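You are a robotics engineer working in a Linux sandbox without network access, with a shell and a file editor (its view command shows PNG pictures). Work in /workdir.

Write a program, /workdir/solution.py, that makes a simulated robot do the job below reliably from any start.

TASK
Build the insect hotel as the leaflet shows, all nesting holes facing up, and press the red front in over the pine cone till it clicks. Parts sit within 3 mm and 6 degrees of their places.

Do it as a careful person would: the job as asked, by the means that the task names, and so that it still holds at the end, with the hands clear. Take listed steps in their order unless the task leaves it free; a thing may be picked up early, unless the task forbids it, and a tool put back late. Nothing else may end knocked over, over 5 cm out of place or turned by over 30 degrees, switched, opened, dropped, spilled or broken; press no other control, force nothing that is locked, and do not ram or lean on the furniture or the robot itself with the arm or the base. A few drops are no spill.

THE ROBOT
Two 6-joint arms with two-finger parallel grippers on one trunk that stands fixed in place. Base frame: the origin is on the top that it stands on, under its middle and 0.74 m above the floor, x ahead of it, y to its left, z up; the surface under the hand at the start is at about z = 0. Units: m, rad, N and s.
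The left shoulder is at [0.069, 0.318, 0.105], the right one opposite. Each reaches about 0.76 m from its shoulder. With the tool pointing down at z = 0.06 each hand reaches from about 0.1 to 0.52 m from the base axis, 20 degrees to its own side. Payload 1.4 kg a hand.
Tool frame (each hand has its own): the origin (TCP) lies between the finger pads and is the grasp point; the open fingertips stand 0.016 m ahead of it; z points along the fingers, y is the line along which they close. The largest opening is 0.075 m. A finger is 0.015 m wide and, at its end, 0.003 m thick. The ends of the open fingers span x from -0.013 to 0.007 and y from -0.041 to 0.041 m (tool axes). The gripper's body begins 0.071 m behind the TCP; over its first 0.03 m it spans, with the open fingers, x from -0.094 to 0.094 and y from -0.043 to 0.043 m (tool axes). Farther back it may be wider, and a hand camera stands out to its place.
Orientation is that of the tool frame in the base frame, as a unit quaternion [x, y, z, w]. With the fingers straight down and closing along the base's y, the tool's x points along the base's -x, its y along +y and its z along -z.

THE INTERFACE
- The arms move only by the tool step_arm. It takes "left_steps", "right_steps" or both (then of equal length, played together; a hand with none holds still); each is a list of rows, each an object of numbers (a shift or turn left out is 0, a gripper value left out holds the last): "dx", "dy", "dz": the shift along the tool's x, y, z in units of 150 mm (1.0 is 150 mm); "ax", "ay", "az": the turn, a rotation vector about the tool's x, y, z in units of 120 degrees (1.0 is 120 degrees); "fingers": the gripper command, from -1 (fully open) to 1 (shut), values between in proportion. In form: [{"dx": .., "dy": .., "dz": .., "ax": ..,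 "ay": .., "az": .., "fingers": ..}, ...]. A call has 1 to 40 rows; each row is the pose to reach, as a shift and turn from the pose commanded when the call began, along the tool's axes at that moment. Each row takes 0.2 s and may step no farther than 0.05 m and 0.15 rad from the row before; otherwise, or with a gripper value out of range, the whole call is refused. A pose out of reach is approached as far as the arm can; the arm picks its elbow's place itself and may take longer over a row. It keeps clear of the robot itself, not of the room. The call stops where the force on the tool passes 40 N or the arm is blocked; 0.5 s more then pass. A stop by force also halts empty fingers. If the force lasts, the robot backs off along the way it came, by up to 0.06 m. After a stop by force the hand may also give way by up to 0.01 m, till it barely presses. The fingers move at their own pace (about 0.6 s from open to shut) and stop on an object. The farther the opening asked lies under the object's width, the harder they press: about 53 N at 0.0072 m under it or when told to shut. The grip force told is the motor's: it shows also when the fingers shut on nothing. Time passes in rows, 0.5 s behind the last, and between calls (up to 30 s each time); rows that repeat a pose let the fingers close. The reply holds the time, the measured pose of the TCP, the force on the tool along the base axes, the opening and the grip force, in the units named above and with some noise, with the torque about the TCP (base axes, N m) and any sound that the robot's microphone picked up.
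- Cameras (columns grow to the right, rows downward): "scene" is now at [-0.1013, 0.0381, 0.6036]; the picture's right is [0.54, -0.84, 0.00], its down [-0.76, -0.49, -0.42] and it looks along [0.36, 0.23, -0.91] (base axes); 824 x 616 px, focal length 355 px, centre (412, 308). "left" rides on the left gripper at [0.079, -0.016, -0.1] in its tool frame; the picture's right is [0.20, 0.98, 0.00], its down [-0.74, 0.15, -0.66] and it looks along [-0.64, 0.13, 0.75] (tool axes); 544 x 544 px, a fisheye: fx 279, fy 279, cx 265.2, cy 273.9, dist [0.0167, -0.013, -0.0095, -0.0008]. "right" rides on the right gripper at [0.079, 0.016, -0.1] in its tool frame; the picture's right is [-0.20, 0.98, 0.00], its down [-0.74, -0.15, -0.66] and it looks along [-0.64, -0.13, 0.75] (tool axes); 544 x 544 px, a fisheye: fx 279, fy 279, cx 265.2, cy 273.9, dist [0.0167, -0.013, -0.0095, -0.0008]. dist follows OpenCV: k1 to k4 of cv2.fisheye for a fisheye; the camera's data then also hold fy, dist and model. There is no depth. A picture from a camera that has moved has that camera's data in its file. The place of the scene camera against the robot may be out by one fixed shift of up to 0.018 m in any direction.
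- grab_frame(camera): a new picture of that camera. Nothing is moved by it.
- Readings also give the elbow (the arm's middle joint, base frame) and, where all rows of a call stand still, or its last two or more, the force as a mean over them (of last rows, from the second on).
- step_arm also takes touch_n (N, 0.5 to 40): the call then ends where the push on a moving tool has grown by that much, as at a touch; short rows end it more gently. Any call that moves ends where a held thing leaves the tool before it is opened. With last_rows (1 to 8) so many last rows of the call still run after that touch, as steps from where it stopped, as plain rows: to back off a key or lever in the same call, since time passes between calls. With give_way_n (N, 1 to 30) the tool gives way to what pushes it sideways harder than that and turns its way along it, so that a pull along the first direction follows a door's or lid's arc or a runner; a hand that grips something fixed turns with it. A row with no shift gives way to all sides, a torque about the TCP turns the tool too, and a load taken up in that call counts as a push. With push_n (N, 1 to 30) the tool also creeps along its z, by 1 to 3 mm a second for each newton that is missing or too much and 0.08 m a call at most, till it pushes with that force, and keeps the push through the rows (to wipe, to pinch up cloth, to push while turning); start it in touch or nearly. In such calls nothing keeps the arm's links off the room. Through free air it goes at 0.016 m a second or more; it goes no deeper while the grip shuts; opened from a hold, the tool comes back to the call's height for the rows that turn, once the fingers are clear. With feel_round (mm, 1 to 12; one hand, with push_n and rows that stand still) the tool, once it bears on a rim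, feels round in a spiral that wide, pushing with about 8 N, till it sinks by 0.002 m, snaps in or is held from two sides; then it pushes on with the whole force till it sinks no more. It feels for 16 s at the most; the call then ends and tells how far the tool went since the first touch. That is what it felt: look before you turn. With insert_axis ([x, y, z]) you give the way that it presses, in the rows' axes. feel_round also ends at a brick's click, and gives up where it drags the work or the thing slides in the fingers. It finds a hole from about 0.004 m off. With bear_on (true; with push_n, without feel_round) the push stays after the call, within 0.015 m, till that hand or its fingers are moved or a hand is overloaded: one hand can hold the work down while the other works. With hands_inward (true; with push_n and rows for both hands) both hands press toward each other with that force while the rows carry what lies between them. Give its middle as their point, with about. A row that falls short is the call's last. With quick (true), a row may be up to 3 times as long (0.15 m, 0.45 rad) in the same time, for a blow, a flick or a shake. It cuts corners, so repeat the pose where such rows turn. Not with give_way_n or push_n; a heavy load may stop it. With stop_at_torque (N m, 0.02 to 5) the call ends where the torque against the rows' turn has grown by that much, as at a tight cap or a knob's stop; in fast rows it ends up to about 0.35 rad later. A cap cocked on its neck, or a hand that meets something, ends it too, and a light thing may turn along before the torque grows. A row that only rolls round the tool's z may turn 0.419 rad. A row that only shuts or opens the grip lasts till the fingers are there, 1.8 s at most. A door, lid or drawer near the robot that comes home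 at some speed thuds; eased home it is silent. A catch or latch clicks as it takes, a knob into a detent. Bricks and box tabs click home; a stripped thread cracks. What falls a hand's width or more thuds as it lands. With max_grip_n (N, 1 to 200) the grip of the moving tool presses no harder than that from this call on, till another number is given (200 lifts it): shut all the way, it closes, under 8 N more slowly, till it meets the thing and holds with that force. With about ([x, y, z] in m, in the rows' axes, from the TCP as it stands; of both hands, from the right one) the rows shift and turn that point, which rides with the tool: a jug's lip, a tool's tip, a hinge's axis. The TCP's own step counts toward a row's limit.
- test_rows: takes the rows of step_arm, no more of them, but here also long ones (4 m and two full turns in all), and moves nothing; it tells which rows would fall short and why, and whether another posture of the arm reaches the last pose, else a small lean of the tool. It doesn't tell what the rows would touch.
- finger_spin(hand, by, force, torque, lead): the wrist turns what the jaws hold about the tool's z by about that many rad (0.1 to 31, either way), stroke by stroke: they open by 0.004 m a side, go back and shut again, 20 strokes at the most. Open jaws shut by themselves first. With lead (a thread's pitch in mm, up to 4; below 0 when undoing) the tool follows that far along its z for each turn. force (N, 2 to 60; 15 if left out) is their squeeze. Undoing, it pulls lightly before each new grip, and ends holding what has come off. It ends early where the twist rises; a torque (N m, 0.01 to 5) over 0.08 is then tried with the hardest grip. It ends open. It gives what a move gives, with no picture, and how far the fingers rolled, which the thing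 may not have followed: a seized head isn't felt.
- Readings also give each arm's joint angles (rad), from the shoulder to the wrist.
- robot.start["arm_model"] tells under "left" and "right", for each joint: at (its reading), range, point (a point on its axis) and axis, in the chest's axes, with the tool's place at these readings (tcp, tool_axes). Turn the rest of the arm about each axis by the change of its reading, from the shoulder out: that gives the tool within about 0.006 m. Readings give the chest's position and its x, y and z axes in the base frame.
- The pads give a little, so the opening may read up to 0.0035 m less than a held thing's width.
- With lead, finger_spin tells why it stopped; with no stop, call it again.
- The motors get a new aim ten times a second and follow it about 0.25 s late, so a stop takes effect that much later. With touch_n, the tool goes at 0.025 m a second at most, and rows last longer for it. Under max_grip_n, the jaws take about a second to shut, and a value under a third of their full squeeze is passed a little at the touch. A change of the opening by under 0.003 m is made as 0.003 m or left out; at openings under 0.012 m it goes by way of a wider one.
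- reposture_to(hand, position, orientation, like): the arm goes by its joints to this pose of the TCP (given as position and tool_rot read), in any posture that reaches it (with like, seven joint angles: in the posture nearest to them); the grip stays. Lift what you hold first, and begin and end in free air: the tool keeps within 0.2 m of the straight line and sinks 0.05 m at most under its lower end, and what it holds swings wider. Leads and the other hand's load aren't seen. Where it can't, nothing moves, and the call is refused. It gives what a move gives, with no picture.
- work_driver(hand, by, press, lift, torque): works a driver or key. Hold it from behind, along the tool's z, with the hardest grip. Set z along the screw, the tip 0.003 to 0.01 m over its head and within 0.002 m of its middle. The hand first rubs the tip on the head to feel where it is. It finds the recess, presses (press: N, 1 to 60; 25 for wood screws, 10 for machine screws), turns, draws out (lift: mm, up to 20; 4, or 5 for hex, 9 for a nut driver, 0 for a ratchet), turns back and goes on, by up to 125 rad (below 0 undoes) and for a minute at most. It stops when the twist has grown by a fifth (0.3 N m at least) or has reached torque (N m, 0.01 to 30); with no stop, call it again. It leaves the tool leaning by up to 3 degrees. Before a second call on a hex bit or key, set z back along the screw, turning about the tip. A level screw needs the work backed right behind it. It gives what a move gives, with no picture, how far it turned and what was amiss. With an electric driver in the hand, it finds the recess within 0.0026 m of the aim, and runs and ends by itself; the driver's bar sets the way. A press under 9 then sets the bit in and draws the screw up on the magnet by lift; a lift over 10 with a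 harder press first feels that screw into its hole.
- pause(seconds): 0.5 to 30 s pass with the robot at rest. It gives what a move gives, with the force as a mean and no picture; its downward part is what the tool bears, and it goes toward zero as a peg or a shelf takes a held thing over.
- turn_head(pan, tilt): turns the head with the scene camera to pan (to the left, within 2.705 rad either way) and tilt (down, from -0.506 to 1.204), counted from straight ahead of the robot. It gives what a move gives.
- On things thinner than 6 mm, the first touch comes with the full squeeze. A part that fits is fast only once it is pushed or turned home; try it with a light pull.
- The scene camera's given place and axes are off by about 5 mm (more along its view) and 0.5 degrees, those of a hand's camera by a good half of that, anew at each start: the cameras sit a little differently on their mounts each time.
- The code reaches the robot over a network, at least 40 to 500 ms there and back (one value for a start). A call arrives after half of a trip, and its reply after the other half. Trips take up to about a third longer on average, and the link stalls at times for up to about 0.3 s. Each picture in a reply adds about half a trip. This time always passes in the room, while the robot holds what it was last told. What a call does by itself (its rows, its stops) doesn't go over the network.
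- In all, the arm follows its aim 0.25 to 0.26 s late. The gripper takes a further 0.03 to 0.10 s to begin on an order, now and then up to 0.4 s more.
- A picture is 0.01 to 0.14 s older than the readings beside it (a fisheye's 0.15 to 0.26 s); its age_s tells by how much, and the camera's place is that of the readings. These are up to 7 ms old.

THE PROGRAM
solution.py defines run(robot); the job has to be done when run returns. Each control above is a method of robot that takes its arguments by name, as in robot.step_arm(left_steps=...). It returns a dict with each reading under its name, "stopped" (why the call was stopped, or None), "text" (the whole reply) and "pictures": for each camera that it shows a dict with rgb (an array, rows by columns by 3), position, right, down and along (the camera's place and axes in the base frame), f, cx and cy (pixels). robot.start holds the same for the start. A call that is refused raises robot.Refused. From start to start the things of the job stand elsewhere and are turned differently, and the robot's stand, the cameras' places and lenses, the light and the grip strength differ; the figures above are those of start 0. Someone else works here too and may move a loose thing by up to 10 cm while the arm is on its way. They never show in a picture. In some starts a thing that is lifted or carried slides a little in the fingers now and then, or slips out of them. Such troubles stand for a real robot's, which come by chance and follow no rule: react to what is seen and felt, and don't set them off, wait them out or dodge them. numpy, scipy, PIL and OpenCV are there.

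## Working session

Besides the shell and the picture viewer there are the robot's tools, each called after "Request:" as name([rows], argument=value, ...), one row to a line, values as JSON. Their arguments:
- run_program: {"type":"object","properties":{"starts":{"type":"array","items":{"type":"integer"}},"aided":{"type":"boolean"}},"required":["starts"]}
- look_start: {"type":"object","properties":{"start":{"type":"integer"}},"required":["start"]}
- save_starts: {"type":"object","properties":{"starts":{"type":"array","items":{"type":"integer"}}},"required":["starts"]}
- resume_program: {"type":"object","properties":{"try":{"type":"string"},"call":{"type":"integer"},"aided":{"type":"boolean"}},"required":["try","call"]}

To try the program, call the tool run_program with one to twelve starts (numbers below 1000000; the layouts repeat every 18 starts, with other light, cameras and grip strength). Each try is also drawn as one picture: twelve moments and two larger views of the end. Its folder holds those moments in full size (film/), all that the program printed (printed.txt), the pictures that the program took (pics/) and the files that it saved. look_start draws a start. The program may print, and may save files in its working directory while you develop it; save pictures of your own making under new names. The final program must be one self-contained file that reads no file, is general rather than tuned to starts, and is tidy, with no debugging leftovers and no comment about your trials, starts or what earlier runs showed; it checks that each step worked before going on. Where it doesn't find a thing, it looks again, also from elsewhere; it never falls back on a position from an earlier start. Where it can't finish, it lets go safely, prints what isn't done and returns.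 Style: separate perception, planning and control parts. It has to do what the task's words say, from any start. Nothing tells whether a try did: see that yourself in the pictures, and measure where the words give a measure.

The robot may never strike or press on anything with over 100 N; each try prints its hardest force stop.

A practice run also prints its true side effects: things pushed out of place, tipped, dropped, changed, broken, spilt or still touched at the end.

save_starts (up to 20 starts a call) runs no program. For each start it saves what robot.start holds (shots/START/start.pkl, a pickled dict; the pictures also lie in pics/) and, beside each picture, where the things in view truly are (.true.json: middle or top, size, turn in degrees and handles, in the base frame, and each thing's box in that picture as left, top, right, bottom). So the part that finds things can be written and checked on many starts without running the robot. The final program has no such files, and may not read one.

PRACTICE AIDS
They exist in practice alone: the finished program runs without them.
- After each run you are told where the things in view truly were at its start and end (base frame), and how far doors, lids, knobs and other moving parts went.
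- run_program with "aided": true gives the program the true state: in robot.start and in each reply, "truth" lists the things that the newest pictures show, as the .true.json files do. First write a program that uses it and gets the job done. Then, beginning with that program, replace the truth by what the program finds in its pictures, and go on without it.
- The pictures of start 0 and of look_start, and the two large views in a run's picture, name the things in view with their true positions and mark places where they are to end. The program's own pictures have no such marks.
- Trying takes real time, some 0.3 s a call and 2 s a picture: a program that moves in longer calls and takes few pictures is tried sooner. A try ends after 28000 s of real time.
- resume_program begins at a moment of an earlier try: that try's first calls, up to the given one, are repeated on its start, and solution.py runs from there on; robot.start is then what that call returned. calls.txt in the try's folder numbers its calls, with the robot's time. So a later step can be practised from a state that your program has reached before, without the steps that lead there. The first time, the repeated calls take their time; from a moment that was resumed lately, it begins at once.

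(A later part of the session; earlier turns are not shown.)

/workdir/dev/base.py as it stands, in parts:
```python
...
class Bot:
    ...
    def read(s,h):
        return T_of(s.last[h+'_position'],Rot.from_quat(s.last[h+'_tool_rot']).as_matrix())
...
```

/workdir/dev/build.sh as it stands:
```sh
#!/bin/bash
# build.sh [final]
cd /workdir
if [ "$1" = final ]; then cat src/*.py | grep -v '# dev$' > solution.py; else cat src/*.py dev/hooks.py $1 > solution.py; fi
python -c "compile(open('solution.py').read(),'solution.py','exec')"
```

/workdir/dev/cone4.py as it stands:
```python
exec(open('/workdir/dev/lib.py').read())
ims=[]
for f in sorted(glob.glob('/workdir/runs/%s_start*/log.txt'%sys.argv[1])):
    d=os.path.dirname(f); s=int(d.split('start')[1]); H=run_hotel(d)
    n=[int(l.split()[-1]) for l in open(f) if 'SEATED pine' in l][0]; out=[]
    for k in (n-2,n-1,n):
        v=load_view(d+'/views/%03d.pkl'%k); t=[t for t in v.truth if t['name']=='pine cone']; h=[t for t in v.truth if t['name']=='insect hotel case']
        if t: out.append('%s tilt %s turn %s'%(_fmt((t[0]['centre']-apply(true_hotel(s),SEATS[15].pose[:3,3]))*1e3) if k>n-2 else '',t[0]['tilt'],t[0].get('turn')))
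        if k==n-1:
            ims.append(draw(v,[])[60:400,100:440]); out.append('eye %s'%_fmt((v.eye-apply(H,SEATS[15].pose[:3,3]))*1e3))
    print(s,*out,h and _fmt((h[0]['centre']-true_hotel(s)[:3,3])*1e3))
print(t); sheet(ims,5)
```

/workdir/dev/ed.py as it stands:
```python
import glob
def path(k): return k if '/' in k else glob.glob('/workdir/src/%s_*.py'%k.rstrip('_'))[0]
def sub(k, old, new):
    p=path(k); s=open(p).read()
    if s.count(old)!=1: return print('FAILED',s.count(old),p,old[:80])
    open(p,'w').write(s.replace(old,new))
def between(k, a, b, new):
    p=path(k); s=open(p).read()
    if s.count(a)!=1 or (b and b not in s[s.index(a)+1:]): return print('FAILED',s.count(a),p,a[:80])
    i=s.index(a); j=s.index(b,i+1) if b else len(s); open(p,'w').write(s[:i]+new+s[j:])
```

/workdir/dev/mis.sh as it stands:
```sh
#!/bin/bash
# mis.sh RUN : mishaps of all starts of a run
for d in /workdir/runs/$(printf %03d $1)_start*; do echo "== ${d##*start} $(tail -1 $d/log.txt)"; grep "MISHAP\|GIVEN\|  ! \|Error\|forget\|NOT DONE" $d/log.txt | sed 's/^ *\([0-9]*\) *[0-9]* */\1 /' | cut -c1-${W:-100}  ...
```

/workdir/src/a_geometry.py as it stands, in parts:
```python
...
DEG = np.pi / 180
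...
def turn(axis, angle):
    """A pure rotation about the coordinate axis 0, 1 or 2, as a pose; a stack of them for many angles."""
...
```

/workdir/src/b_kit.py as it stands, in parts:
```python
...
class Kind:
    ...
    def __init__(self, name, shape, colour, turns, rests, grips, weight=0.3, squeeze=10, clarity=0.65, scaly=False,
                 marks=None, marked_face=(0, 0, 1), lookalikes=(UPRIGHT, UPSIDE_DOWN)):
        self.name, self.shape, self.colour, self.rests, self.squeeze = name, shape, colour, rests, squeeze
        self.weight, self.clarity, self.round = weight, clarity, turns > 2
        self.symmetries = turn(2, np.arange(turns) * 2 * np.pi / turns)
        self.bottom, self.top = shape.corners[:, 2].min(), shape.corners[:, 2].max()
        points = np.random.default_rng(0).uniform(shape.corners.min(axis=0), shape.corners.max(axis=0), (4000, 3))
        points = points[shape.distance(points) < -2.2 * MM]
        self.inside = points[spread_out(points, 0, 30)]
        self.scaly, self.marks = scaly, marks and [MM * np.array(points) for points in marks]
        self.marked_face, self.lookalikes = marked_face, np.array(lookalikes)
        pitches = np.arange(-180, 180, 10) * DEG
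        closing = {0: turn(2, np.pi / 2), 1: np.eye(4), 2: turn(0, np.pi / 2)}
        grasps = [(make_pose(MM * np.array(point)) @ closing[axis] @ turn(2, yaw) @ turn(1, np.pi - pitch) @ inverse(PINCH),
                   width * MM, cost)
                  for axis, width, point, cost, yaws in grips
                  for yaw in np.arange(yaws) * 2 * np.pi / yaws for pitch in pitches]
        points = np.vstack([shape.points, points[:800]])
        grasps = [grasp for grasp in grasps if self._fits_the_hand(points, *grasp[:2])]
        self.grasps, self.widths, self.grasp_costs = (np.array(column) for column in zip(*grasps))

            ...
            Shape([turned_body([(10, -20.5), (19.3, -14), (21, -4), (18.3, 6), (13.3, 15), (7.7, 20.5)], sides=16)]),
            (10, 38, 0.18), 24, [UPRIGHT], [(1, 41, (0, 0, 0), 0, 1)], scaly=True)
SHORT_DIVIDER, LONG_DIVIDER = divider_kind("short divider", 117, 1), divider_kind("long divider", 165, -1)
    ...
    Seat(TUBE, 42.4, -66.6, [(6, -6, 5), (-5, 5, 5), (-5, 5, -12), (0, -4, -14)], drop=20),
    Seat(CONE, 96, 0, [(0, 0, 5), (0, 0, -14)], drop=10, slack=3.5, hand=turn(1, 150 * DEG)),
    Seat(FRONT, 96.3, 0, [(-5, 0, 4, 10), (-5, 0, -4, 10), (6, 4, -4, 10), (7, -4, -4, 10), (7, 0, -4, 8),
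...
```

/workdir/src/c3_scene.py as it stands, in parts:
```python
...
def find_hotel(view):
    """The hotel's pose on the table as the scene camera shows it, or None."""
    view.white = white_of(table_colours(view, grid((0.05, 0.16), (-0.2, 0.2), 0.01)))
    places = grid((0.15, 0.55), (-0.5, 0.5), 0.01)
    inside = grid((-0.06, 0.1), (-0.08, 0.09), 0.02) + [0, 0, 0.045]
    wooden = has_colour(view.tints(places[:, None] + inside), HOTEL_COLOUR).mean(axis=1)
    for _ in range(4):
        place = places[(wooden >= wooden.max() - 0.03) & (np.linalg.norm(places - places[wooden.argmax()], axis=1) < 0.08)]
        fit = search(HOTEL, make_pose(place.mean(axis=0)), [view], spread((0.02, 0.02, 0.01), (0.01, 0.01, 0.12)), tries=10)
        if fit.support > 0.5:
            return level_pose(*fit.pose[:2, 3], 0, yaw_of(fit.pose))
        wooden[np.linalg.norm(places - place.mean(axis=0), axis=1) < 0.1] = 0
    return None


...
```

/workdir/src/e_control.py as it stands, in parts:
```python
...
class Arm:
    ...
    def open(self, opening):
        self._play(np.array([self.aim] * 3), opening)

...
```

```bash
cd /workdir && grep -i -B2 "MISHAP\|hit" /tmp/mock/m_start12/log.txt | cut -c1-170 | awk '!s[$3 $4 $5 $1]++' | head -20; grep -n -i "hit" dev/mock.py | cut -c1-250
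```

```text
 272   89 LEG nesting brick right <149.2 -248.7 14.2 yaw79.6 lean79.7,-10.3 LYING> grasp <177.6 -253.1 22.2 yaw167.6 lean-20.2,-1.8 DOWN> to <455.9 -424.4 36.5 yaw180.0 l
 276   90 closely nesting brick <149.3 -247.5 12.7 yaw78.0 lean78.0,-12.0 LYING> 0.634 1 [0.0 1.2 -1.5 4.8 1.2 -29.3] 86
 279   90 HIT right <145.6 -258.5 23.7 yaw-169.3 lean-78.5,11.4 LYING> -3.16
 279   90 at grasp [0.00 -0.00 0.00] 
 280   90 shut 60.8 49 [9.3 0.3 -6.3 -0.0 -43.9 2.7]
 281   90 HIT right <155.5 -255.2 25.8 yaw-2.7 lean-78.5,11.3 LYING> -10.9
 282   90 HIT right <155.5 -255.2 25.8 yaw-2.7 lean-78.5,11.3 LYING> -8.43
 282   90 forget nesting brick <149.3 -247.5 12.7 yaw78.0 lean78.0,-12.0 LYING>
 282   90 MISHAP the fingers didn't close on the nesting brick
--
 433  164   start [0.33 0.66 -0.02] room -27.3
 434  164   reached [0.4 0.8 38.0] [0.1 0.1 38.0] [0.16 0.34 0.83] [0, 0, 0]
 435  164 HIT left <264.5 76.0 54.0 yaw0.0 lean-0.2,-0.0> -4.8
 435  164   reached [0.4 0.9 10.0] [0.0 0.0 10.0] [0.25 0.40 0.90] [0, 0, 0]
 436  164 HIT left <264.5 76.0 54.0 yaw0.0 lean-0.2,-0.0> -4.8
 436  164 HIT left <295.0 120.0 0.0 yaw0.0 lean0.0,0.0> -1.5
53:                        if dd<-.0015: G['log']('HIT',h,p,dd*1e3)
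75:            te=np.where(sl<0,t,-1); f=te.argmax(2); te=te.max(2); hit=(te>0)&(te<np.where(sl>=0,t,9).min(2))&(te<Z[y0:y1,x0:x1])
76:            sh=(.62+.45*(so.planes[:,:3]@P[:3,:3].T@unit(np.array([-.4,.25,1]))))[f[hit]]; q=M[:3,3]+te[hit][:,None]*(r[hit]@M[:3,:3].T)
78:            img[y0:y1,x0:x1][hit]=sh[:,None]*c; Z[y0:y1,x0:x1][hit]=te[hit]
88:L=open('log.txt').read(); print('mock',S,'calls',G['_S']['calls'],'cpu %d'%time.process_time(),'bad',bad,'mishaps',L.count('MISHAP'),'hits',L.count('HIT'))
```

```bash
cd /workdir && python - <<'EOF'
exec(open('/workdir/dev/ed.py').read())
sub('b','drop=10, slack=3.5, hand=turn(1, 150 * DEG))','drop=13, slack=3.5, hand=turn(1, 155 * DEG))')
sub('b','marks=None, marked_face','first_pitch=0, marks=None, marked_face')
sub('b','pitches = np.arange(-180, 180, 10) * DEG','pitches = np.arange(first_pitch, 360, 10) * DEG')
sub('b','[(1, 41, (0, 0, 0), 0, 1)], scaly=True)','[(1, 41, (0, 0, 0), 0, 1)], scaly=True, first_pitch=5)')
EOF
timeout 560 python dev/mock.py 3 2>&1 | tail -3; grep "HIT\|MISHAP" /tmp/mock/m_start3/log.txt | head -5; rm -rf bak/src_run022; cp -r src bak/src_run022 && dev/build.sh
```

```text
mock 3 calls 438 cpu 118 bad [] mishaps 0 hits 0
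```

Request:
run_program(starts=[37,38,40,44,50,51,52,65,66,71], aided=true)

```text
start 37: the program ran to its end; ended at 1707 s after 615 calls; force stops 0; side effects: none; picture: runs/022_start37/film.png
truly, at the start (base frame, m): short divider middle [0.4, 0.055, 0.038], turned 0.0 degrees; long divider middle [0.4, -0.005, 0.038], turned 0.0 degrees; bamboo tube middle [0.164, 0.567, 0.034], turned 38.0 degrees; bamboo tube middle [0.233, 0.613, 0.046], turned 91.0 degrees; bamboo tube middle [0.164, 0.478, 0.012], turned 90.0 degrees; bamboo tube middle [0.17, 0.422, 0.012], turned -88.0 degrees; bamboo tube middle [0.342, 0.611, 0.046], turned -37.0 degrees; bamboo tube middle [0.533, 0.525, 0.012], turned 90.0 degrees; bamboo tube middle [0.305, 0.45, 0.046], turned -150.0 degrees; bamboo tube middle [0.288, 0.082, 0.046], turned 119.0 degrees; drilled block middle [0.145, 0.121, 0.034], turned -174.0 degrees; drilled block middle [0.176, 0.2, 0.034], turned -41.0 degrees; drilled block middle [0.158, -0.019, 0.034], turned -170.0 degrees; nesting brick middle [0.244, -0.166, 0.046], turned 66.0 degrees; reed bundle middle [0.367, 0.363, 0.046], turned -137.0 degrees; pine cone middle [0.444, 0.356, 0.033], turned -112.0 degrees
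truly, at the end (base frame, m): short divider middle [0.294, 0.219, 0.046], turned 0.0 degrees; long divider middle [0.294, 0.219, 0.046], turned -90.0 degrees; bamboo tube middle [0.276, 0.236, 0.054], turned -64.0 degrees; bamboo tube middle [0.275, 0.286, 0.054], turned -30.0 degrees; bamboo tube middle [0.251, 0.26, 0.054], turned 128.0 degrees; bamboo tube middle [0.275, 0.262, 0.054], turned 124.0 degrees; bamboo tube middle [0.251, 0.236, 0.054], turned -79.0 degrees; bamboo tube middle [0.336, 0.154, 0.054], turned 96.0 degrees; bamboo tube middle [0.311, 0.156, 0.054], turned 117.0 degrees; bamboo tube middle [0.251, 0.286, 0.054], turned 81.0 degrees; drilled block middle [0.264, 0.176, 0.054], turned 90.0 degrees; drilled block middle [0.264, 0.201, 0.054], turned 90.0 degrees; drilled block middle [0.264, 0.152, 0.054], turned -90.0 degrees; nesting brick middle [0.323, 0.261, 0.054], turned 90.0 degrees; reed bundle middle [0.324, 0.19, 0.054], turned 62.0 degrees; roof board middle [0.401, 0.166, 0.053], turned -135.0 degrees

start 38: the program ran to its end; ended at 1330 s after 501 calls; force stops 0; side effects: none; picture: runs/022_start38/film.png
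truly, at the start (base frame, m): short divider middle [0.4, -0.145, 0.038], turned 0.0 degrees; long divider middle [0.4, -0.205, 0.038], turned 0.0 degrees; bamboo tube middle [0.257, 0.412, 0.046], turned 51.0 degrees; bamboo tube middle [0.189, 0.415, 0.034], turned -8.0 degrees; bamboo tube middle [0.174, 0.2, 0.034], turned 145.0 degrees; bamboo tube middle [0.173, 0.28, 0.034], turned 15.0 degrees; bamboo tube middle [0.489, 0.289, 0.046], turned 45.0 degrees; bamboo tube middle [0.305, 0.31, 0.046], turned 160.0 degrees; bamboo tube middle [0.401, 0.256, 0.046], turned 26.0 degrees; bamboo tube middle [0.305, 0.19, 0.046], turned -100.0 degrees; drilled block middle [0.163, -0.123, 0.034], turned 162.0 degrees; drilled block middle [0.162, -0.026, 0.034], turned 11.0 degrees; drilled block middle [0.188, -0.197, 0.034], turned -26.0 degrees; nesting brick middle [0.218, -0.398, 0.042], turned 86.0 degrees; reed bundle middle [0.379, 0.158, 0.046], turned -77.0 degrees; pine cone middle [0.458, 0.195, 0.033], turned -90.0 degrees
truly, at the end (base frame, m): short divider middle [0.294, 0.02, 0.046], turned 0.0 degrees; long divider middle [0.294, 0.02, 0.046], turned 90.0 degrees; bamboo tube middle [0.253, 0.037, 0.054], turned 34.0 degrees; bamboo tube middle [0.275, 0.061, 0.054], turned 147.0 degrees; bamboo tube middle [0.312, -0.045, 0.054], turned 32.0 degrees; bamboo tube middle [0.335, -0.046, 0.054], turned -153.0 degrees; bamboo tube middle [0.252, 0.087, 0.054], turned 41.0 degrees; bamboo tube middle [0.252, 0.061, 0.054], turned 35.0 degrees; bamboo tube middle [0.277, 0.037, 0.054], turned -86.0 degrees; bamboo tube middle [0.276, 0.087, 0.054], turned -38.0 degrees; drilled block middle [0.264, -0.023, 0.054], turned -90.0 degrees; drilled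 block middle [0.264, 0.003, 0.054], turned 90.0 degrees; drilled block middle [0.264, -0.047, 0.054], turned 90.0 degrees; nesting brick middle [0.324, 0.063, 0.054], turned -90.0 degrees; reed bundle middle [0.325, -0.008, 0.054], turned -77.0 degrees; roof board middle [0.401, 0.074, 0.053], turned -45.0 degrees

start 40: the program ran to its end; ended at 1515 s after 547 calls; force stops 0; side effects: none; picture: runs/022_start40/film.png
truly, at the start (base frame, m): short divider middle [0.4, -0.045, 0.038], turned 0.0 degrees; long divider middle [0.4, -0.105, 0.038], turned 0.0 degrees; bamboo tube middle [0.197, 0.483, 0.034], turned -164.0 degrees; bamboo tube middle [0.15, 0.121, 0.034], turned 101.0 degrees; bamboo tube middle [0.188, 0.211, 0.034], turned 52.0 degrees; bamboo tube middle [0.488, 0.388, 0.046], turned -5.0 degrees; bamboo tube middle [0.404, 0.563, 0.012], turned 0.0 degrees; bamboo tube middle [0.357, 0.378, 0.046], turned 179.0 degrees; bamboo tube middle [0.305, 0.29, 0.046], turned -100.0 degrees; drilled block middle [0.168, -0.11, 0.034], turned 103.0 degrees; drilled block middle [0.18, 0.062, 0.039], turned 110.0 degrees; drilled block middle [0.257, -0.115, 0.046], turned -10.0 degrees; nesting brick middle [0.181, -0.223, 0.041], turned -10.0 degrees; reed bundle middle [0.376, 0.267, 0.046], turned 29.0 degrees; pine cone middle [0.458, 0.295, 0.033], turned -90.0 degrees; roof board middle [0.4, -0.174, 0.052], turned 0.0 degrees
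truly, at the end (base frame, m): short divider middle [0.294, 0.12, 0.046], turned 0.0 degrees; long divider middle [0.294, 0.12, 0.046], turned 90.0 degrees; bamboo tube middle [0.253, 0.137, 0.054], turned 108.0 degrees; bamboo tube middle [0.276, 0.163, 0.054], turned -167.0 degrees; bamboo tube middle [0.277, 0.137, 0.054], turned 164.0 degrees; bamboo tube middle [0.312, 0.055, 0.054], turned -146.0 degrees; bamboo tube middle [0.252, 0.187, 0.054], turned -72.0 degrees; bamboo tube middle [0.337, 0.053, 0.054], turned -33.0 degrees; bamboo tube middle [0.252, 0.163, 0.054], turned 166.0 degrees; bamboo tube middle [0.276, 0.187, 0.054], turned -94.0 degrees; drilled block middle [0.264, 0.053, 0.054], turned 90.0 degrees; drilled block middle [0.265, 0.103, 0.054], turned -90.0 degrees; drilled block middle [0.265, 0.077, 0.054], turned -90.0 degrees; nesting brick middle [0.323, 0.162, 0.054], turned -90.0 degrees; reed bundle middle [0.325, 0.092, 0.054], turned 32.0 degrees; roof board middle [0.401, 0.174, 0.053], turned -45.0 degrees
Stopped: no roof board is to be found within reach. Not put in: roof board.

start 44: the program ran to its end; ended at 1911 s after 574 calls; force stops 0; side effects: none; picture: runs/022_start44/film.png
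truly, at the start (base frame, m): short divider middle [0.4, -0.045, 0.038], turned 0.0 degrees; long divider middle [0.4, -0.105, 0.038], turned 0.0 degrees; bamboo tube middle [0.145, 0.446, 0.034], turned 9.0 degrees; bamboo tube middle [0.224, 0.508, 0.046], turned 1.0 degrees; bamboo tube middle [0.162, 0.235, 0.012], turned -92.0 degrees; bamboo tube middle [0.286, 0.504, 0.046], turned -15.0 degrees; bamboo tube middle [0.375, 0.518, 0.046], turned 165.0 degrees; bamboo tube middle [0.305, 0.35, 0.046], turned -150.0 degrees; bamboo tube middle [0.305, 0.29, 0.046], turned -100.0 degrees; drilled block middle [0.17, 0.115, 0.034], turned -149.0 degrees; drilled block middle [0.16, 0.017, 0.034], turned -15.0 degrees; drilled block middle [0.179, -0.06, 0.034], turned -33.0 degrees; nesting brick middle [0.257, -0.178, 0.046], turned -94.0 degrees; reed bundle middle [0.385, 0.29, 0.046], turned -90.0 degrees; pine cone middle [0.477, 0.309, 0.033], turned 56.0 degrees; roof board middle [0.4, -0.174, 0.052], turned 0.0 degrees
truly, at the end (base frame, m): short divider middle [0.294, 0.12, 0.046], turned 0.0 degrees; long divider middle [0.294, 0.12, 0.046], turned 90.0 degrees; bamboo tube middle [0.276, 0.162, 0.054], turned -31.0 degrees; bamboo tube middle [0.276, 0.138, 0.054], turned -144.0 degrees; bamboo tube middle [0.313, 0.053, 0.054], turned 144.0 degrees; bamboo tube middle [0.337, 0.053, 0.054], turned -139.0 degrees; bamboo tube middle [0.252, 0.137, 0.054], turned -45.0 degrees; bamboo tube middle [0.252, 0.187, 0.054], turned 91.0 degrees; bamboo tube middle [0.251, 0.163, 0.054], turned 143.0 degrees; bamboo tube middle [0.276, 0.187, 0.054], turned -102.0 degrees; drilled block middle [0.264, 0.053, 0.054], turned -90.0 degrees; drilled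 block middle [0.264, 0.102, 0.054], turned -89.0 degrees; drilled block middle [0.264, 0.077, 0.054], turned -90.0 degrees; nesting brick middle [0.323, 0.161, 0.054], turned -90.0 degrees; reed bundle middle [0.324, 0.091, 0.054], turned 172.0 degrees; pine cone middle [0.477, 0.309, 0.033], turned 56.0 degrees
Stopped: no pine cone is to be found within reach. Not put in: pine cone, red front, roof board, roof board.

start 50: the program ran to its end; ended at 2345 s after 867 calls; force stops 0; side effects: none; picture: runs/022_start50/film.png
truly, at the start (base frame, m): short divider middle [0.4, -0.145, 0.038], turned 0.0 degrees; long divider middle [0.4, -0.205, 0.038], turned 0.0 degrees; bamboo tube middle [0.168, 0.341, 0.034], turned -52.0 degrees; bamboo tube middle [0.217, 0.408, 0.046], turned 146.0 degrees; bamboo tube middle [0.179, 0.031, 0.034], turned -179.0 degrees; bamboo tube middle [0.186, 0.189, 0.034], turned -173.0 degrees; bamboo tube middle [0.305, 0.37, 0.046], turned 110.0 degrees; bamboo tube middle [0.292, 0.459, 0.012], turned 2.0 degrees; bamboo tube middle [0.354, 0.271, 0.046], turned 11.0 degrees; bamboo tube middle [0.305, 0.19, 0.046], turned -100.0 degrees; drilled block middle [0.283, -0.253, 0.046], turned -176.0 degrees; drilled block middle [0.16, 0.112, 0.034], turned -136.0 degrees; drilled block middle [0.177, -0.131, 0.034], turned -48.0 degrees; nesting brick middle [0.261, -0.354, 0.046], turned -174.0 degrees; reed bundle middle [0.385, 0.19, 0.046], turned -90.0 degrees; pine cone middle [0.448, 0.189, 0.033], turned 158.0 degrees
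truly, at the end (base frame, m): short divider middle [0.295, 0.02, 0.046], turned 0.0 degrees; long divider middle [0.295, 0.02, 0.046], turned 90.0 degrees; bamboo tube middle [0.312, -0.047, 0.054], turned -35.0 degrees; bamboo tube middle [0.253, 0.063, 0.054], turned -34.0 degrees; bamboo tube middle [0.279, 0.087, 0.054], turned 178.0 degrees; bamboo tube middle [0.277, 0.063, 0.054], turned -158.0 degrees; bamboo tube middle [0.278, 0.037, 0.054], turned 11.0 degrees; bamboo tube middle [0.337, -0.047, 0.054], turned -57.0 degrees; bamboo tube middle [0.253, 0.037, 0.054], turned -30.0 degrees; bamboo tube middle [0.254, 0.087, 0.054], turned -158.0 degrees; drilled block middle [0.264, -0.046, 0.054], turned 90.0 degrees; drilled block middle [0.265, 0.003, 0.054], turned 90.0 degrees; drilled block middle [0.265, -0.022, 0.054], turned 90.0 degrees; nesting brick middle [0.325, 0.062, 0.054], turned -90.0 degrees; reed bundle middle [0.326, -0.009, 0.054], turned -166.0 degrees; roof board middle [0.402, -0.034, 0.053], turned -135.0 degrees

start 51: the program ran to its end; ended at 2010 s after 644 calls; force stops 0; side effects: none; picture: runs/022_start51/film.png
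truly, at the start (base frame, m): short divider middle [0.4, -0.145, 0.038], turned 0.0 degrees; long divider middle [0.4, -0.205, 0.038], turned 0.0 degrees; bamboo tube middle [0.224, 0.41, 0.046], turned 102.0 degrees; bamboo tube middle [0.174, 0.315, 0.012], turned -83.0 degrees; bamboo tube middle [0.151, 0.213, 0.034], turned 89.0 degrees; bamboo tube middle [0.185, 0.142, 0.034], turned 49.0 degrees; bamboo tube middle [0.305, 0.37, 0.046], turned 110.0 degrees; bamboo tube middle [0.305, 0.31, 0.046], turned 160.0 degrees; bamboo tube middle [0.305, 0.25, 0.046], turned -150.0 degrees; bamboo tube middle [0.305, 0.19, 0.046], turned -100.0 degrees; drilled block middle [0.179, -0.215, 0.039], turned 53.0 degrees; drilled block middle [0.165, -0.075, 0.034], turned -128.0 degrees; drilled block middle [0.271, -0.196, 0.046], turned -145.0 degrees; nesting brick middle [0.173, -0.283, 0.034], turned -89.0 degrees; reed bundle middle [0.385, 0.19, 0.046], turned -90.0 degrees; pine cone middle [0.458, 0.195, 0.033], turned -90.0 degrees
truly, at the end (base frame, m): short divider middle [0.294, 0.02, 0.046], turned 0.0 degrees; long divider middle [0.294, 0.02, 0.046], turned 90.0 degrees; bamboo tube middle [0.252, 0.063, 0.054], turned 57.0 degrees; bamboo tube middle [0.336, -0.048, 0.054], turned 146.0 degrees; bamboo tube middle [0.312, -0.046, 0.054], turned -34.0 degrees; bamboo tube middle [0.278, 0.087, 0.054], turned 54.0 degrees; bamboo tube middle [0.278, 0.036, 0.054], turned 36.0 degrees; bamboo tube middle [0.253, 0.037, 0.054], turned 108.0 degrees; bamboo tube middle [0.276, 0.062, 0.054], turned -139.0 degrees; bamboo tube middle [0.252, 0.087, 0.054], turned -49.0 degrees; drilled block middle [0.265, 0.001, 0.054], turned -90.0 degrees;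 drilled block middle [0.264, -0.047, 0.054], turned -90.0 degrees; drilled block middle [0.264, -0.023, 0.054], turned -90.0 degrees; nesting brick middle [0.324, 0.061, 0.054], turned -90.0 degrees; reed bundle middle [0.326, -0.009, 0.054], turned -70.0 degrees; roof board middle [0.402, 0.072, 0.053], turned -46.0 degrees

start 52: the program ran to its end; ended at 1403 s after 531 calls; force stops 0; side effects: none; picture: runs/022_start52/film.png
truly, at the start (base frame, m): short divider middle [0.4, -0.195, 0.038], turned 0.0 degrees; long divider middle [0.4, -0.255, 0.038], turned 0.0 degrees; bamboo tube middle [0.191, 0.255, 0.034], turned -8.0 degrees; bamboo tube middle [0.194, 0.311, 0.034], turned 28.0 degrees; bamboo tube middle [0.186, 0.048, 0.034], turned 33.0 degrees; bamboo tube middle [0.16, 0.151, 0.012], turned -77.0 degrees; bamboo tube middle [0.331, 0.414, 0.012], turned 4.0 degrees; bamboo tube middle [0.305, 0.26, 0.046], turned 160.0 degrees; bamboo tube middle [0.35, 0.198, 0.046], turned 31.0 degrees; bamboo tube middle [0.305, 0.14, 0.046], turned -100.0 degrees; drilled block middle [0.171, -0.232, 0.034], turned -154.0 degrees; drilled block middle [0.158, -0.173, 0.012], turned 111.0 degrees; drilled block middle [0.252, -0.31, 0.046], turned -90.0 degrees; nesting brick middle [0.271, -0.443, 0.044], turned 117.0 degrees; reed bundle middle [0.383, 0.119, 0.046], turned 79.0 degrees; pine cone middle [0.461, 0.124, 0.033], turned 60.0 degrees
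truly, at the end (base frame, m): short divider middle [0.294, -0.029, 0.046], turned 0.0 degrees; long divider middle [0.294, -0.03, 0.046], turned 90.0 degrees; bamboo tube middle [0.252, 0.014, 0.054], turned -149.0 degrees; bamboo tube middle [0.276, 0.013, 0.054], turned 31.0 degrees; bamboo tube middle [0.278, 0.037, 0.054], turned 51.0 degrees; bamboo tube middle [0.336, -0.097, 0.054], turned 123.0 degrees; bamboo tube middle [0.311, -0.096, 0.054], turned -77.0 degrees; bamboo tube middle [0.277, -0.013, 0.054], turned -160.0 degrees; bamboo tube middle [0.251, -0.013, 0.054], turned -31.0 degrees; bamboo tube middle [0.251, 0.038, 0.054], turned 10.0 degrees; drilled block middle [0.264, -0.072, 0.054], turned -90.0 degrees; drilled block middle [0.264, -0.048, 0.054], turned -90.0 degrees; drilled block middle [0.264, -0.096, 0.054], turned 90.0 degrees; nesting brick middle [0.325, 0.013, 0.054], turned -90.0 degrees; reed bundle middle [0.323, -0.058, 0.054], turned 127.0 degrees; roof board middle [0.402, 0.023, 0.053], turned -45.0 degrees

start 65: the program ran to its end; ended at 2595 s after 856 calls; force stops 0; side effects: none; picture: runs/022_start65/film.png
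truly, at the start (base frame, m): short divider middle [0.4, -0.045, 0.038], turned 0.0 degrees; long divider middle [0.4, -0.105, 0.038], turned 0.0 degrees; bamboo tube middle [0.161, 0.442, 0.012], turned -89.0 degrees; bamboo tube middle [0.171, 0.555, 0.012], turned 49.0 degrees; bamboo tube middle [0.161, 0.35, 0.012], turned 90.0 degrees; bamboo tube middle [0.163, 0.018, 0.034], turned 27.0 degrees; bamboo tube middle [0.522, 0.385, 0.023], turned 94.0 degrees; bamboo tube middle [0.305, 0.41, 0.046], turned 160.0 degrees; bamboo tube middle [0.342, 0.352, 0.046], turned -156.0 degrees; bamboo tube middle [0.307, 0.249, 0.046], turned 72.0 degrees; drilled block middle [0.148, -0.075, 0.034], turned 176.0 degrees; drilled block middle [0.167, -0.162, 0.034], turned 93.0 degrees; drilled block middle [0.284, -0.159, 0.046], turned -135.0 degrees; nesting brick middle [0.217, -0.258, 0.046], turned 7.0 degrees; reed bundle middle [0.385, 0.29, 0.046], turned -90.0 degrees; pine cone middle [0.458, 0.295, 0.033], turned -90.0 degrees
truly, at the end (base frame, m): short divider middle [0.295, 0.12, 0.046], turned 0.0 degrees; long divider middle [0.295, 0.12, 0.046], turned 90.0 degrees; bamboo tube middle [0.276, 0.163, 0.054], turned 86.0 degrees; bamboo tube middle [0.252, 0.161, 0.054], turned 141.0 degrees; bamboo tube middle [0.338, 0.053, 0.054], turned -69.0 degrees; bamboo tube middle [0.278, 0.137, 0.054], turned 162.0 degrees; bamboo tube middle [0.313, 0.053, 0.054], turned 38.0 degrees; bamboo tube middle [0.252, 0.187, 0.054], turned 72.0 degrees; bamboo tube middle [0.276, 0.187, 0.054], turned -140.0 degrees; bamboo tube middle [0.253, 0.137, 0.054], turned 40.0 degrees; drilled block middle [0.265, 0.053, 0.054], turned -90.0 degrees; drilled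 block middle [0.265, 0.102, 0.054], turned 90.0 degrees; drilled block middle [0.265, 0.077, 0.054], turned -90.0 degrees; nesting brick middle [0.325, 0.161, 0.054], turned 90.0 degrees; reed bundle middle [0.325, 0.091, 0.054], turned -134.0 degrees; roof board middle [0.402, 0.173, 0.053], turned -45.0 degrees

start 66: the program ran to its end; ended at 1683 s after 578 calls; force stops 0; side effects: none; picture: runs/022_start66/film.png
truly, at the start (base frame, m): short divider middle [0.4, -0.045, 0.038], turned 0.0 degrees; long divider middle [0.4, -0.105, 0.038], turned 0.0 degrees; bamboo tube middle [0.153, 0.438, 0.034], turned 31.0 degrees; bamboo tube middle [0.273, 0.572, 0.012], turned 179.0 degrees; bamboo tube middle [0.174, 0.153, 0.034], turned 171.0 degrees; bamboo tube middle [0.197, 0.04, 0.034], turned 42.0 degrees; bamboo tube middle [0.336, 0.507, 0.046], turned 7.0 degrees; bamboo tube middle [0.433, 0.564, 0.012], turned 0.0 degrees; bamboo tube middle [0.341, 0.365, 0.046], turned 38.0 degrees; bamboo tube middle [0.305, 0.29, 0.046], turned -100.0 degrees; drilled block middle [0.177, -0.079, 0.039], turned 111.0 degrees; drilled block middle [0.153, 0.085, 0.034], turned -179.0 degrees; drilled block middle [0.279, -0.054, 0.046], turned 166.0 degrees; nesting brick middle [0.146, -0.257, 0.025], turned 79.0 degrees; reed bundle middle [0.385, 0.29, 0.046], turned -90.0 degrees; pine cone middle [0.454, 0.256, 0.033], turned -126.0 degrees
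truly, at the end (base frame, m): short divider middle [0.295, 0.12, 0.046], turned 0.0 degrees; long divider middle [0.295, 0.12, 0.046], turned 90.0 degrees; bamboo tube middle [0.276, 0.163, 0.054], turned 1.0 degrees; bamboo tube middle [0.312, 0.053, 0.054], turned 86.0 degrees; bamboo tube middle [0.252, 0.163, 0.054], turned 70.0 degrees; bamboo tube middle [0.252, 0.137, 0.054], turned 40.0 degrees; bamboo tube middle [0.278, 0.186, 0.054], turned -64.0 degrees; bamboo tube middle [0.338, 0.053, 0.054], turned -169.0 degrees; bamboo tube middle [0.252, 0.187, 0.054], turned -56.0 degrees; bamboo tube middle [0.278, 0.137, 0.054], turned -138.0 degrees; drilled block middle [0.265, 0.102, 0.054], turned 90.0 degrees; drilled block middle [0.265, 0.052, 0.054], turned -90.0 degrees; drilled block middle [0.265, 0.077, 0.054], turned 90.0 degrees; nesting brick middle [0.324, 0.162, 0.054], turned -90.0 degrees; reed bundle middle [0.324, 0.091, 0.054], turned 174.0 degrees; roof board middle [0.402, 0.066, 0.053], turned -135.0 degrees

start 71: the program ran to its end; ended at 1217 s after 462 calls; force stops 0; side effects: none; picture: runs/022_start71/film.png
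truly, at the start (base frame, m): short divider middle [0.4, -0.145, 0.038], turned 0.0 degrees; long divider middle [0.4, -0.205, 0.038], turned 0.0 degrees; bamboo tube middle [0.217, 0.414, 0.046], turned 28.0 degrees; bamboo tube middle [0.149, 0.038, 0.034], turned -76.0 degrees; bamboo tube middle [0.152, 0.304, 0.034], turned 122.0 degrees; bamboo tube middle [0.305, 0.37, 0.046], turned 110.0 degrees; bamboo tube middle [0.353, 0.309, 0.046], turned -16.0 degrees; bamboo tube middle [0.305, 0.25, 0.046], turned -150.0 degrees; bamboo tube middle [0.48, 0.252, 0.046], turned -99.0 degrees; drilled block middle [0.151, -0.212, 0.034], turned 22.0 degrees; drilled block middle [0.157, -0.066, 0.034], turned 158.0 degrees; drilled block middle [0.282, -0.147, 0.046], turned 96.0 degrees; nesting brick middle [0.227, -0.304, 0.046], turned -22.0 degrees; reed bundle middle [0.385, 0.19, 0.046], turned -90.0 degrees; pine cone middle [0.465, 0.168, 0.033], turned -97.0 degrees; roof board middle [0.4, -0.274, 0.052], turned 0.0 degrees
truly, at the end (base frame, m): short divider middle [0.295, 0.019, 0.046], turned -1.0 degrees; long divider middle [0.295, 0.019, 0.046], turned 89.0 degrees; bamboo tube middle [0.279, 0.036, 0.054], turned -5.0 degrees; bamboo tube middle [0.312, -0.048, 0.054], turned 131.0 degrees; bamboo tube middle [0.278, 0.087, 0.054], turned -61.0 degrees; bamboo tube middle [0.337, -0.047, 0.054], turned 153.0 degrees; bamboo tube middle [0.254, 0.063, 0.054], turned -36.0 degrees; bamboo tube middle [0.254, 0.037, 0.054], turned -6.0 degrees; bamboo tube middle [0.277, 0.062, 0.054], turned 98.0 degrees; bamboo tube middle [0.254, 0.087, 0.054], turned -69.0 degrees; drilled block middle [0.265, 0.002, 0.054], turned -90.0 degrees; drilled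 block middle [0.265, -0.023, 0.054], turned 90.0 degrees; drilled block middle [0.264, -0.047, 0.054], turned 89.0 degrees; nesting brick middle [0.325, 0.06, 0.054], turned 88.0 degrees; reed bundle middle [0.324, -0.01, 0.054], turned -126.0 degrees; roof board middle [0.402, -0.036, 0.053], turned -136.0 degrees
```

```bash
cd /workdir; N=9 W=90 dev/mis.sh 22 | grep -v "heard: snap"; python dev/ins.py 022; python dev/cone4.py 022 | sed 's/turn None//g; s/eye \[[^]]*\]//' | head -10
```

```text
== 37  615 2035 end cpu 208 MB 588
170 ! left 27 stopped: stopped in row 16 (left hand): the held thing left the tool; the co
170 MISHAP the left arm was stopped on its way
171 forget bamboo tube <319.0 373.5 166.5 yaw-29.5 lean-4.1,-1.0>
419 ! left 17 stopped: stopped in row 11 (left hand): the held thing left the tool; the co
420 forget bamboo tube <539.2 522.3 77.5 yaw87.8 lean88.5,1.2 LYING>
420 MISHAP the bamboo tube slipped out of the fingers
== 38  501 1687 end cpu 157 MB 611
324 ! left 40 stopped: stopped in row 7 (left hand): the held thing left the tool; the com
324 MISHAP the left arm was stopped on its way
325 forget bamboo tube <200.8 285.3 108.6 yaw1.7 lean-23.0,-3.4>
== 40  547 1804 end cpu 193 MB 595
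204 ! left 5 stopped: stopped in row 5 (left hand): the held thing left the tool; the comm
205 forget bamboo tube <178.6 217.8 59.5 yaw-1.9 lean-0.4,0.4>
205 MISHAP the bamboo tube slipped out of the fingers
224 ! left 6 stopped: stopped in row 6 (left hand): the held thing left the tool; the comm
225 forget bamboo tube <161.7 435.8 60.4 yaw14.1 lean-0.1,-0.8>
225 MISHAP the bamboo tube slipped out of the fingers
512 forget roof board <327.4 -357.3 39.5 yaw-120.0 lean0.0,0.0>
513 MISHAP a part isn't where it was
== 44  574 1935 end cpu 232 MB 522
282 ! left 40 stopped: stopped in row 6 (left hand): the held thing left the tool; the com
282 MISHAP the left arm was stopped on its way
283 forget nesting brick <271.7 -183.4 142.5 yaw-4.3 lean-3.8,8.4>
407 ! left 5 left hand out of reach, approached as far as the arm can: row 1 (row 1: the a
3x 408 ! left 2 left hand out of reach, approached as far as the arm can: row 1 (row 1: the a
411 ! left 15 left hand out of reach, approached as far as the arm can: row 1 (row 1: the 
412 ! left 8 left hand out of reach, approached as far as the arm can: row 1 (row 1: the a
412 MISHAP the fingers don't get round the bamboo tube
3x 491 MISHAP no plan for pine cone
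== 50  867 2636 end cpu 259 MB 690
261 ! right 25 stopped: stopped in row 7 (right hand): the held thing left the tool; the c
261 MISHAP the right arm was stopped on its way
262 forget drilled block <168.9 120.8 114.8 yaw134.8 lean-1.1,-0.2>
613 MISHAP a pose is out of reach
629 forget roof board <417.1 520.4 39.5 yaw150.0 lean0.0,0.0>
629 MISHAP a part isn't where it was
3x 689 MISHAP the roof board doesn't go in
== 51  644 2140 end cpu 270 MB 585
367 ! right 7 right hand out of reach, approached as far as the arm can: row 2 (row 2: the
368 MISHAP the fingers don't get round the nesting brick
374 ! right 10 right hand out of reach, approached as far as the arm can: row 3 (row 3: th
375 MISHAP the fingers don't get round the nesting brick
377 ! right 40 right hand out of reach, approached as far as the arm can: row 22 (row 22: 
377 MISHAP the right arm was stopped on its way
== 52  531 1751 end cpu 153 MB 624
== 65  856 2825 end cpu 333 MB 580
400 forget bamboo tube <254.3 -89.5 23.8 yaw-90.0 lean-90.0,0.0 LYING>
401 MISHAP a part isn't where it was
2x 667 MISHAP the roof board doesn't go in
730 MISHAP a pose is out of reach
741 forget roof board <104.3 -134.3 39.5 yaw30.0 lean0.0,0.0>
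741 MISHAP a part isn't where it was
794 MISHAP the roof board doesn't go in
== 66  578 1878 end cpu 173 MB 617
297 ! right 40 stopped: stopped in row 32 (right hand): the held thing left the tool; the 
297 MISHAP the right arm was stopped on its way
298 forget nesting brick <314.1 -344.8 199.9 yaw-32.7 lean43.5,8.3>
== 71  462 1541 end cpu 121 MB 631
short divider  steep 10/10 pitched 0/0 jiggled 10 lateral 1.1 [1.2 1.3 1.4 1.6] 
long divider   steep 10/10 pitched 0/0 jiggled 10 lateral 1.2 [1.5 1.5 1.9 2.3] 
bamboo tube    steep 62/62 pitched 18/19 jiggled 81 lateral 1.3 [2.6 2.6 2.8 2.9] 022_37:470(60)
drilled block  steep 30/30 pitched 0/0 jiggled 30 lateral 1.1 [1.7 1.7 1.8 2. ] 
nesting brick  steep 8/8 pitched 2/3 jiggled 10 lateral 1.1 [1.3 1.3 2.1 2.4] 022_66:358(50)
reed bundle    steep 10/10 pitched 0/0 jiggled 10 lateral 1.1 [1.1 1.3 1.3 1.5] 
pine cone      steep 9/9 pitched 0/0 jiggled 9 lateral 0.8 [0.9 1.  1.1 1.3] 
red front      steep 9/9 pitched 0/0 jiggled 9 lateral 0.5 [0.5 0.8 0.8 1.5] 
roof board     steep 15/35 pitched 2/2 jiggled 19 lateral 1.0 [1.7 1.9 2.  4.1] 022_50:600(20) 022_50:668(30) 022_50:676(30) 022_50:684(30) 022_50:710(20) 022_50:718(20) 022_50:725(20) 022_50:750(20) 022_50:759(20) 022_50:767(20) 022_65:653(20) 022_65:659(20) 022_65:665(20) 022_65:685(10) 022_65:691(10) 022_65:697(10) 022_65:718(30) 022_65:779(10) 022_65:786(10) 022_65:792(10)
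37  tilt 0  [1.0 -3.0 76.5] tilt 0   [-1.00 -1.00 0.50] tilt 0  []
38  tilt 1  [1.0 3.0 73.5] tilt 1   [-1.00 -1.00 0.50] tilt 0  []
40  tilt 0  [1.0 3.0 78.5] tilt 1   [1.00 -1.00 0.50] tilt 0  []Traceback (most recent call last):
  File "/workdir/dev/cone4.py", line 5, in <module>
    n=[int(l.split()[-1]) for l in open(f) if 'SEATED pine' in l][0]; out=[]
      ~~~~~~~~~~~~~~~~~~~~~~~~~~~~~~~~~~~~~~~~~~~~~~~~~~~~~~~~~~~^^^
IndexError: list index out of range
```

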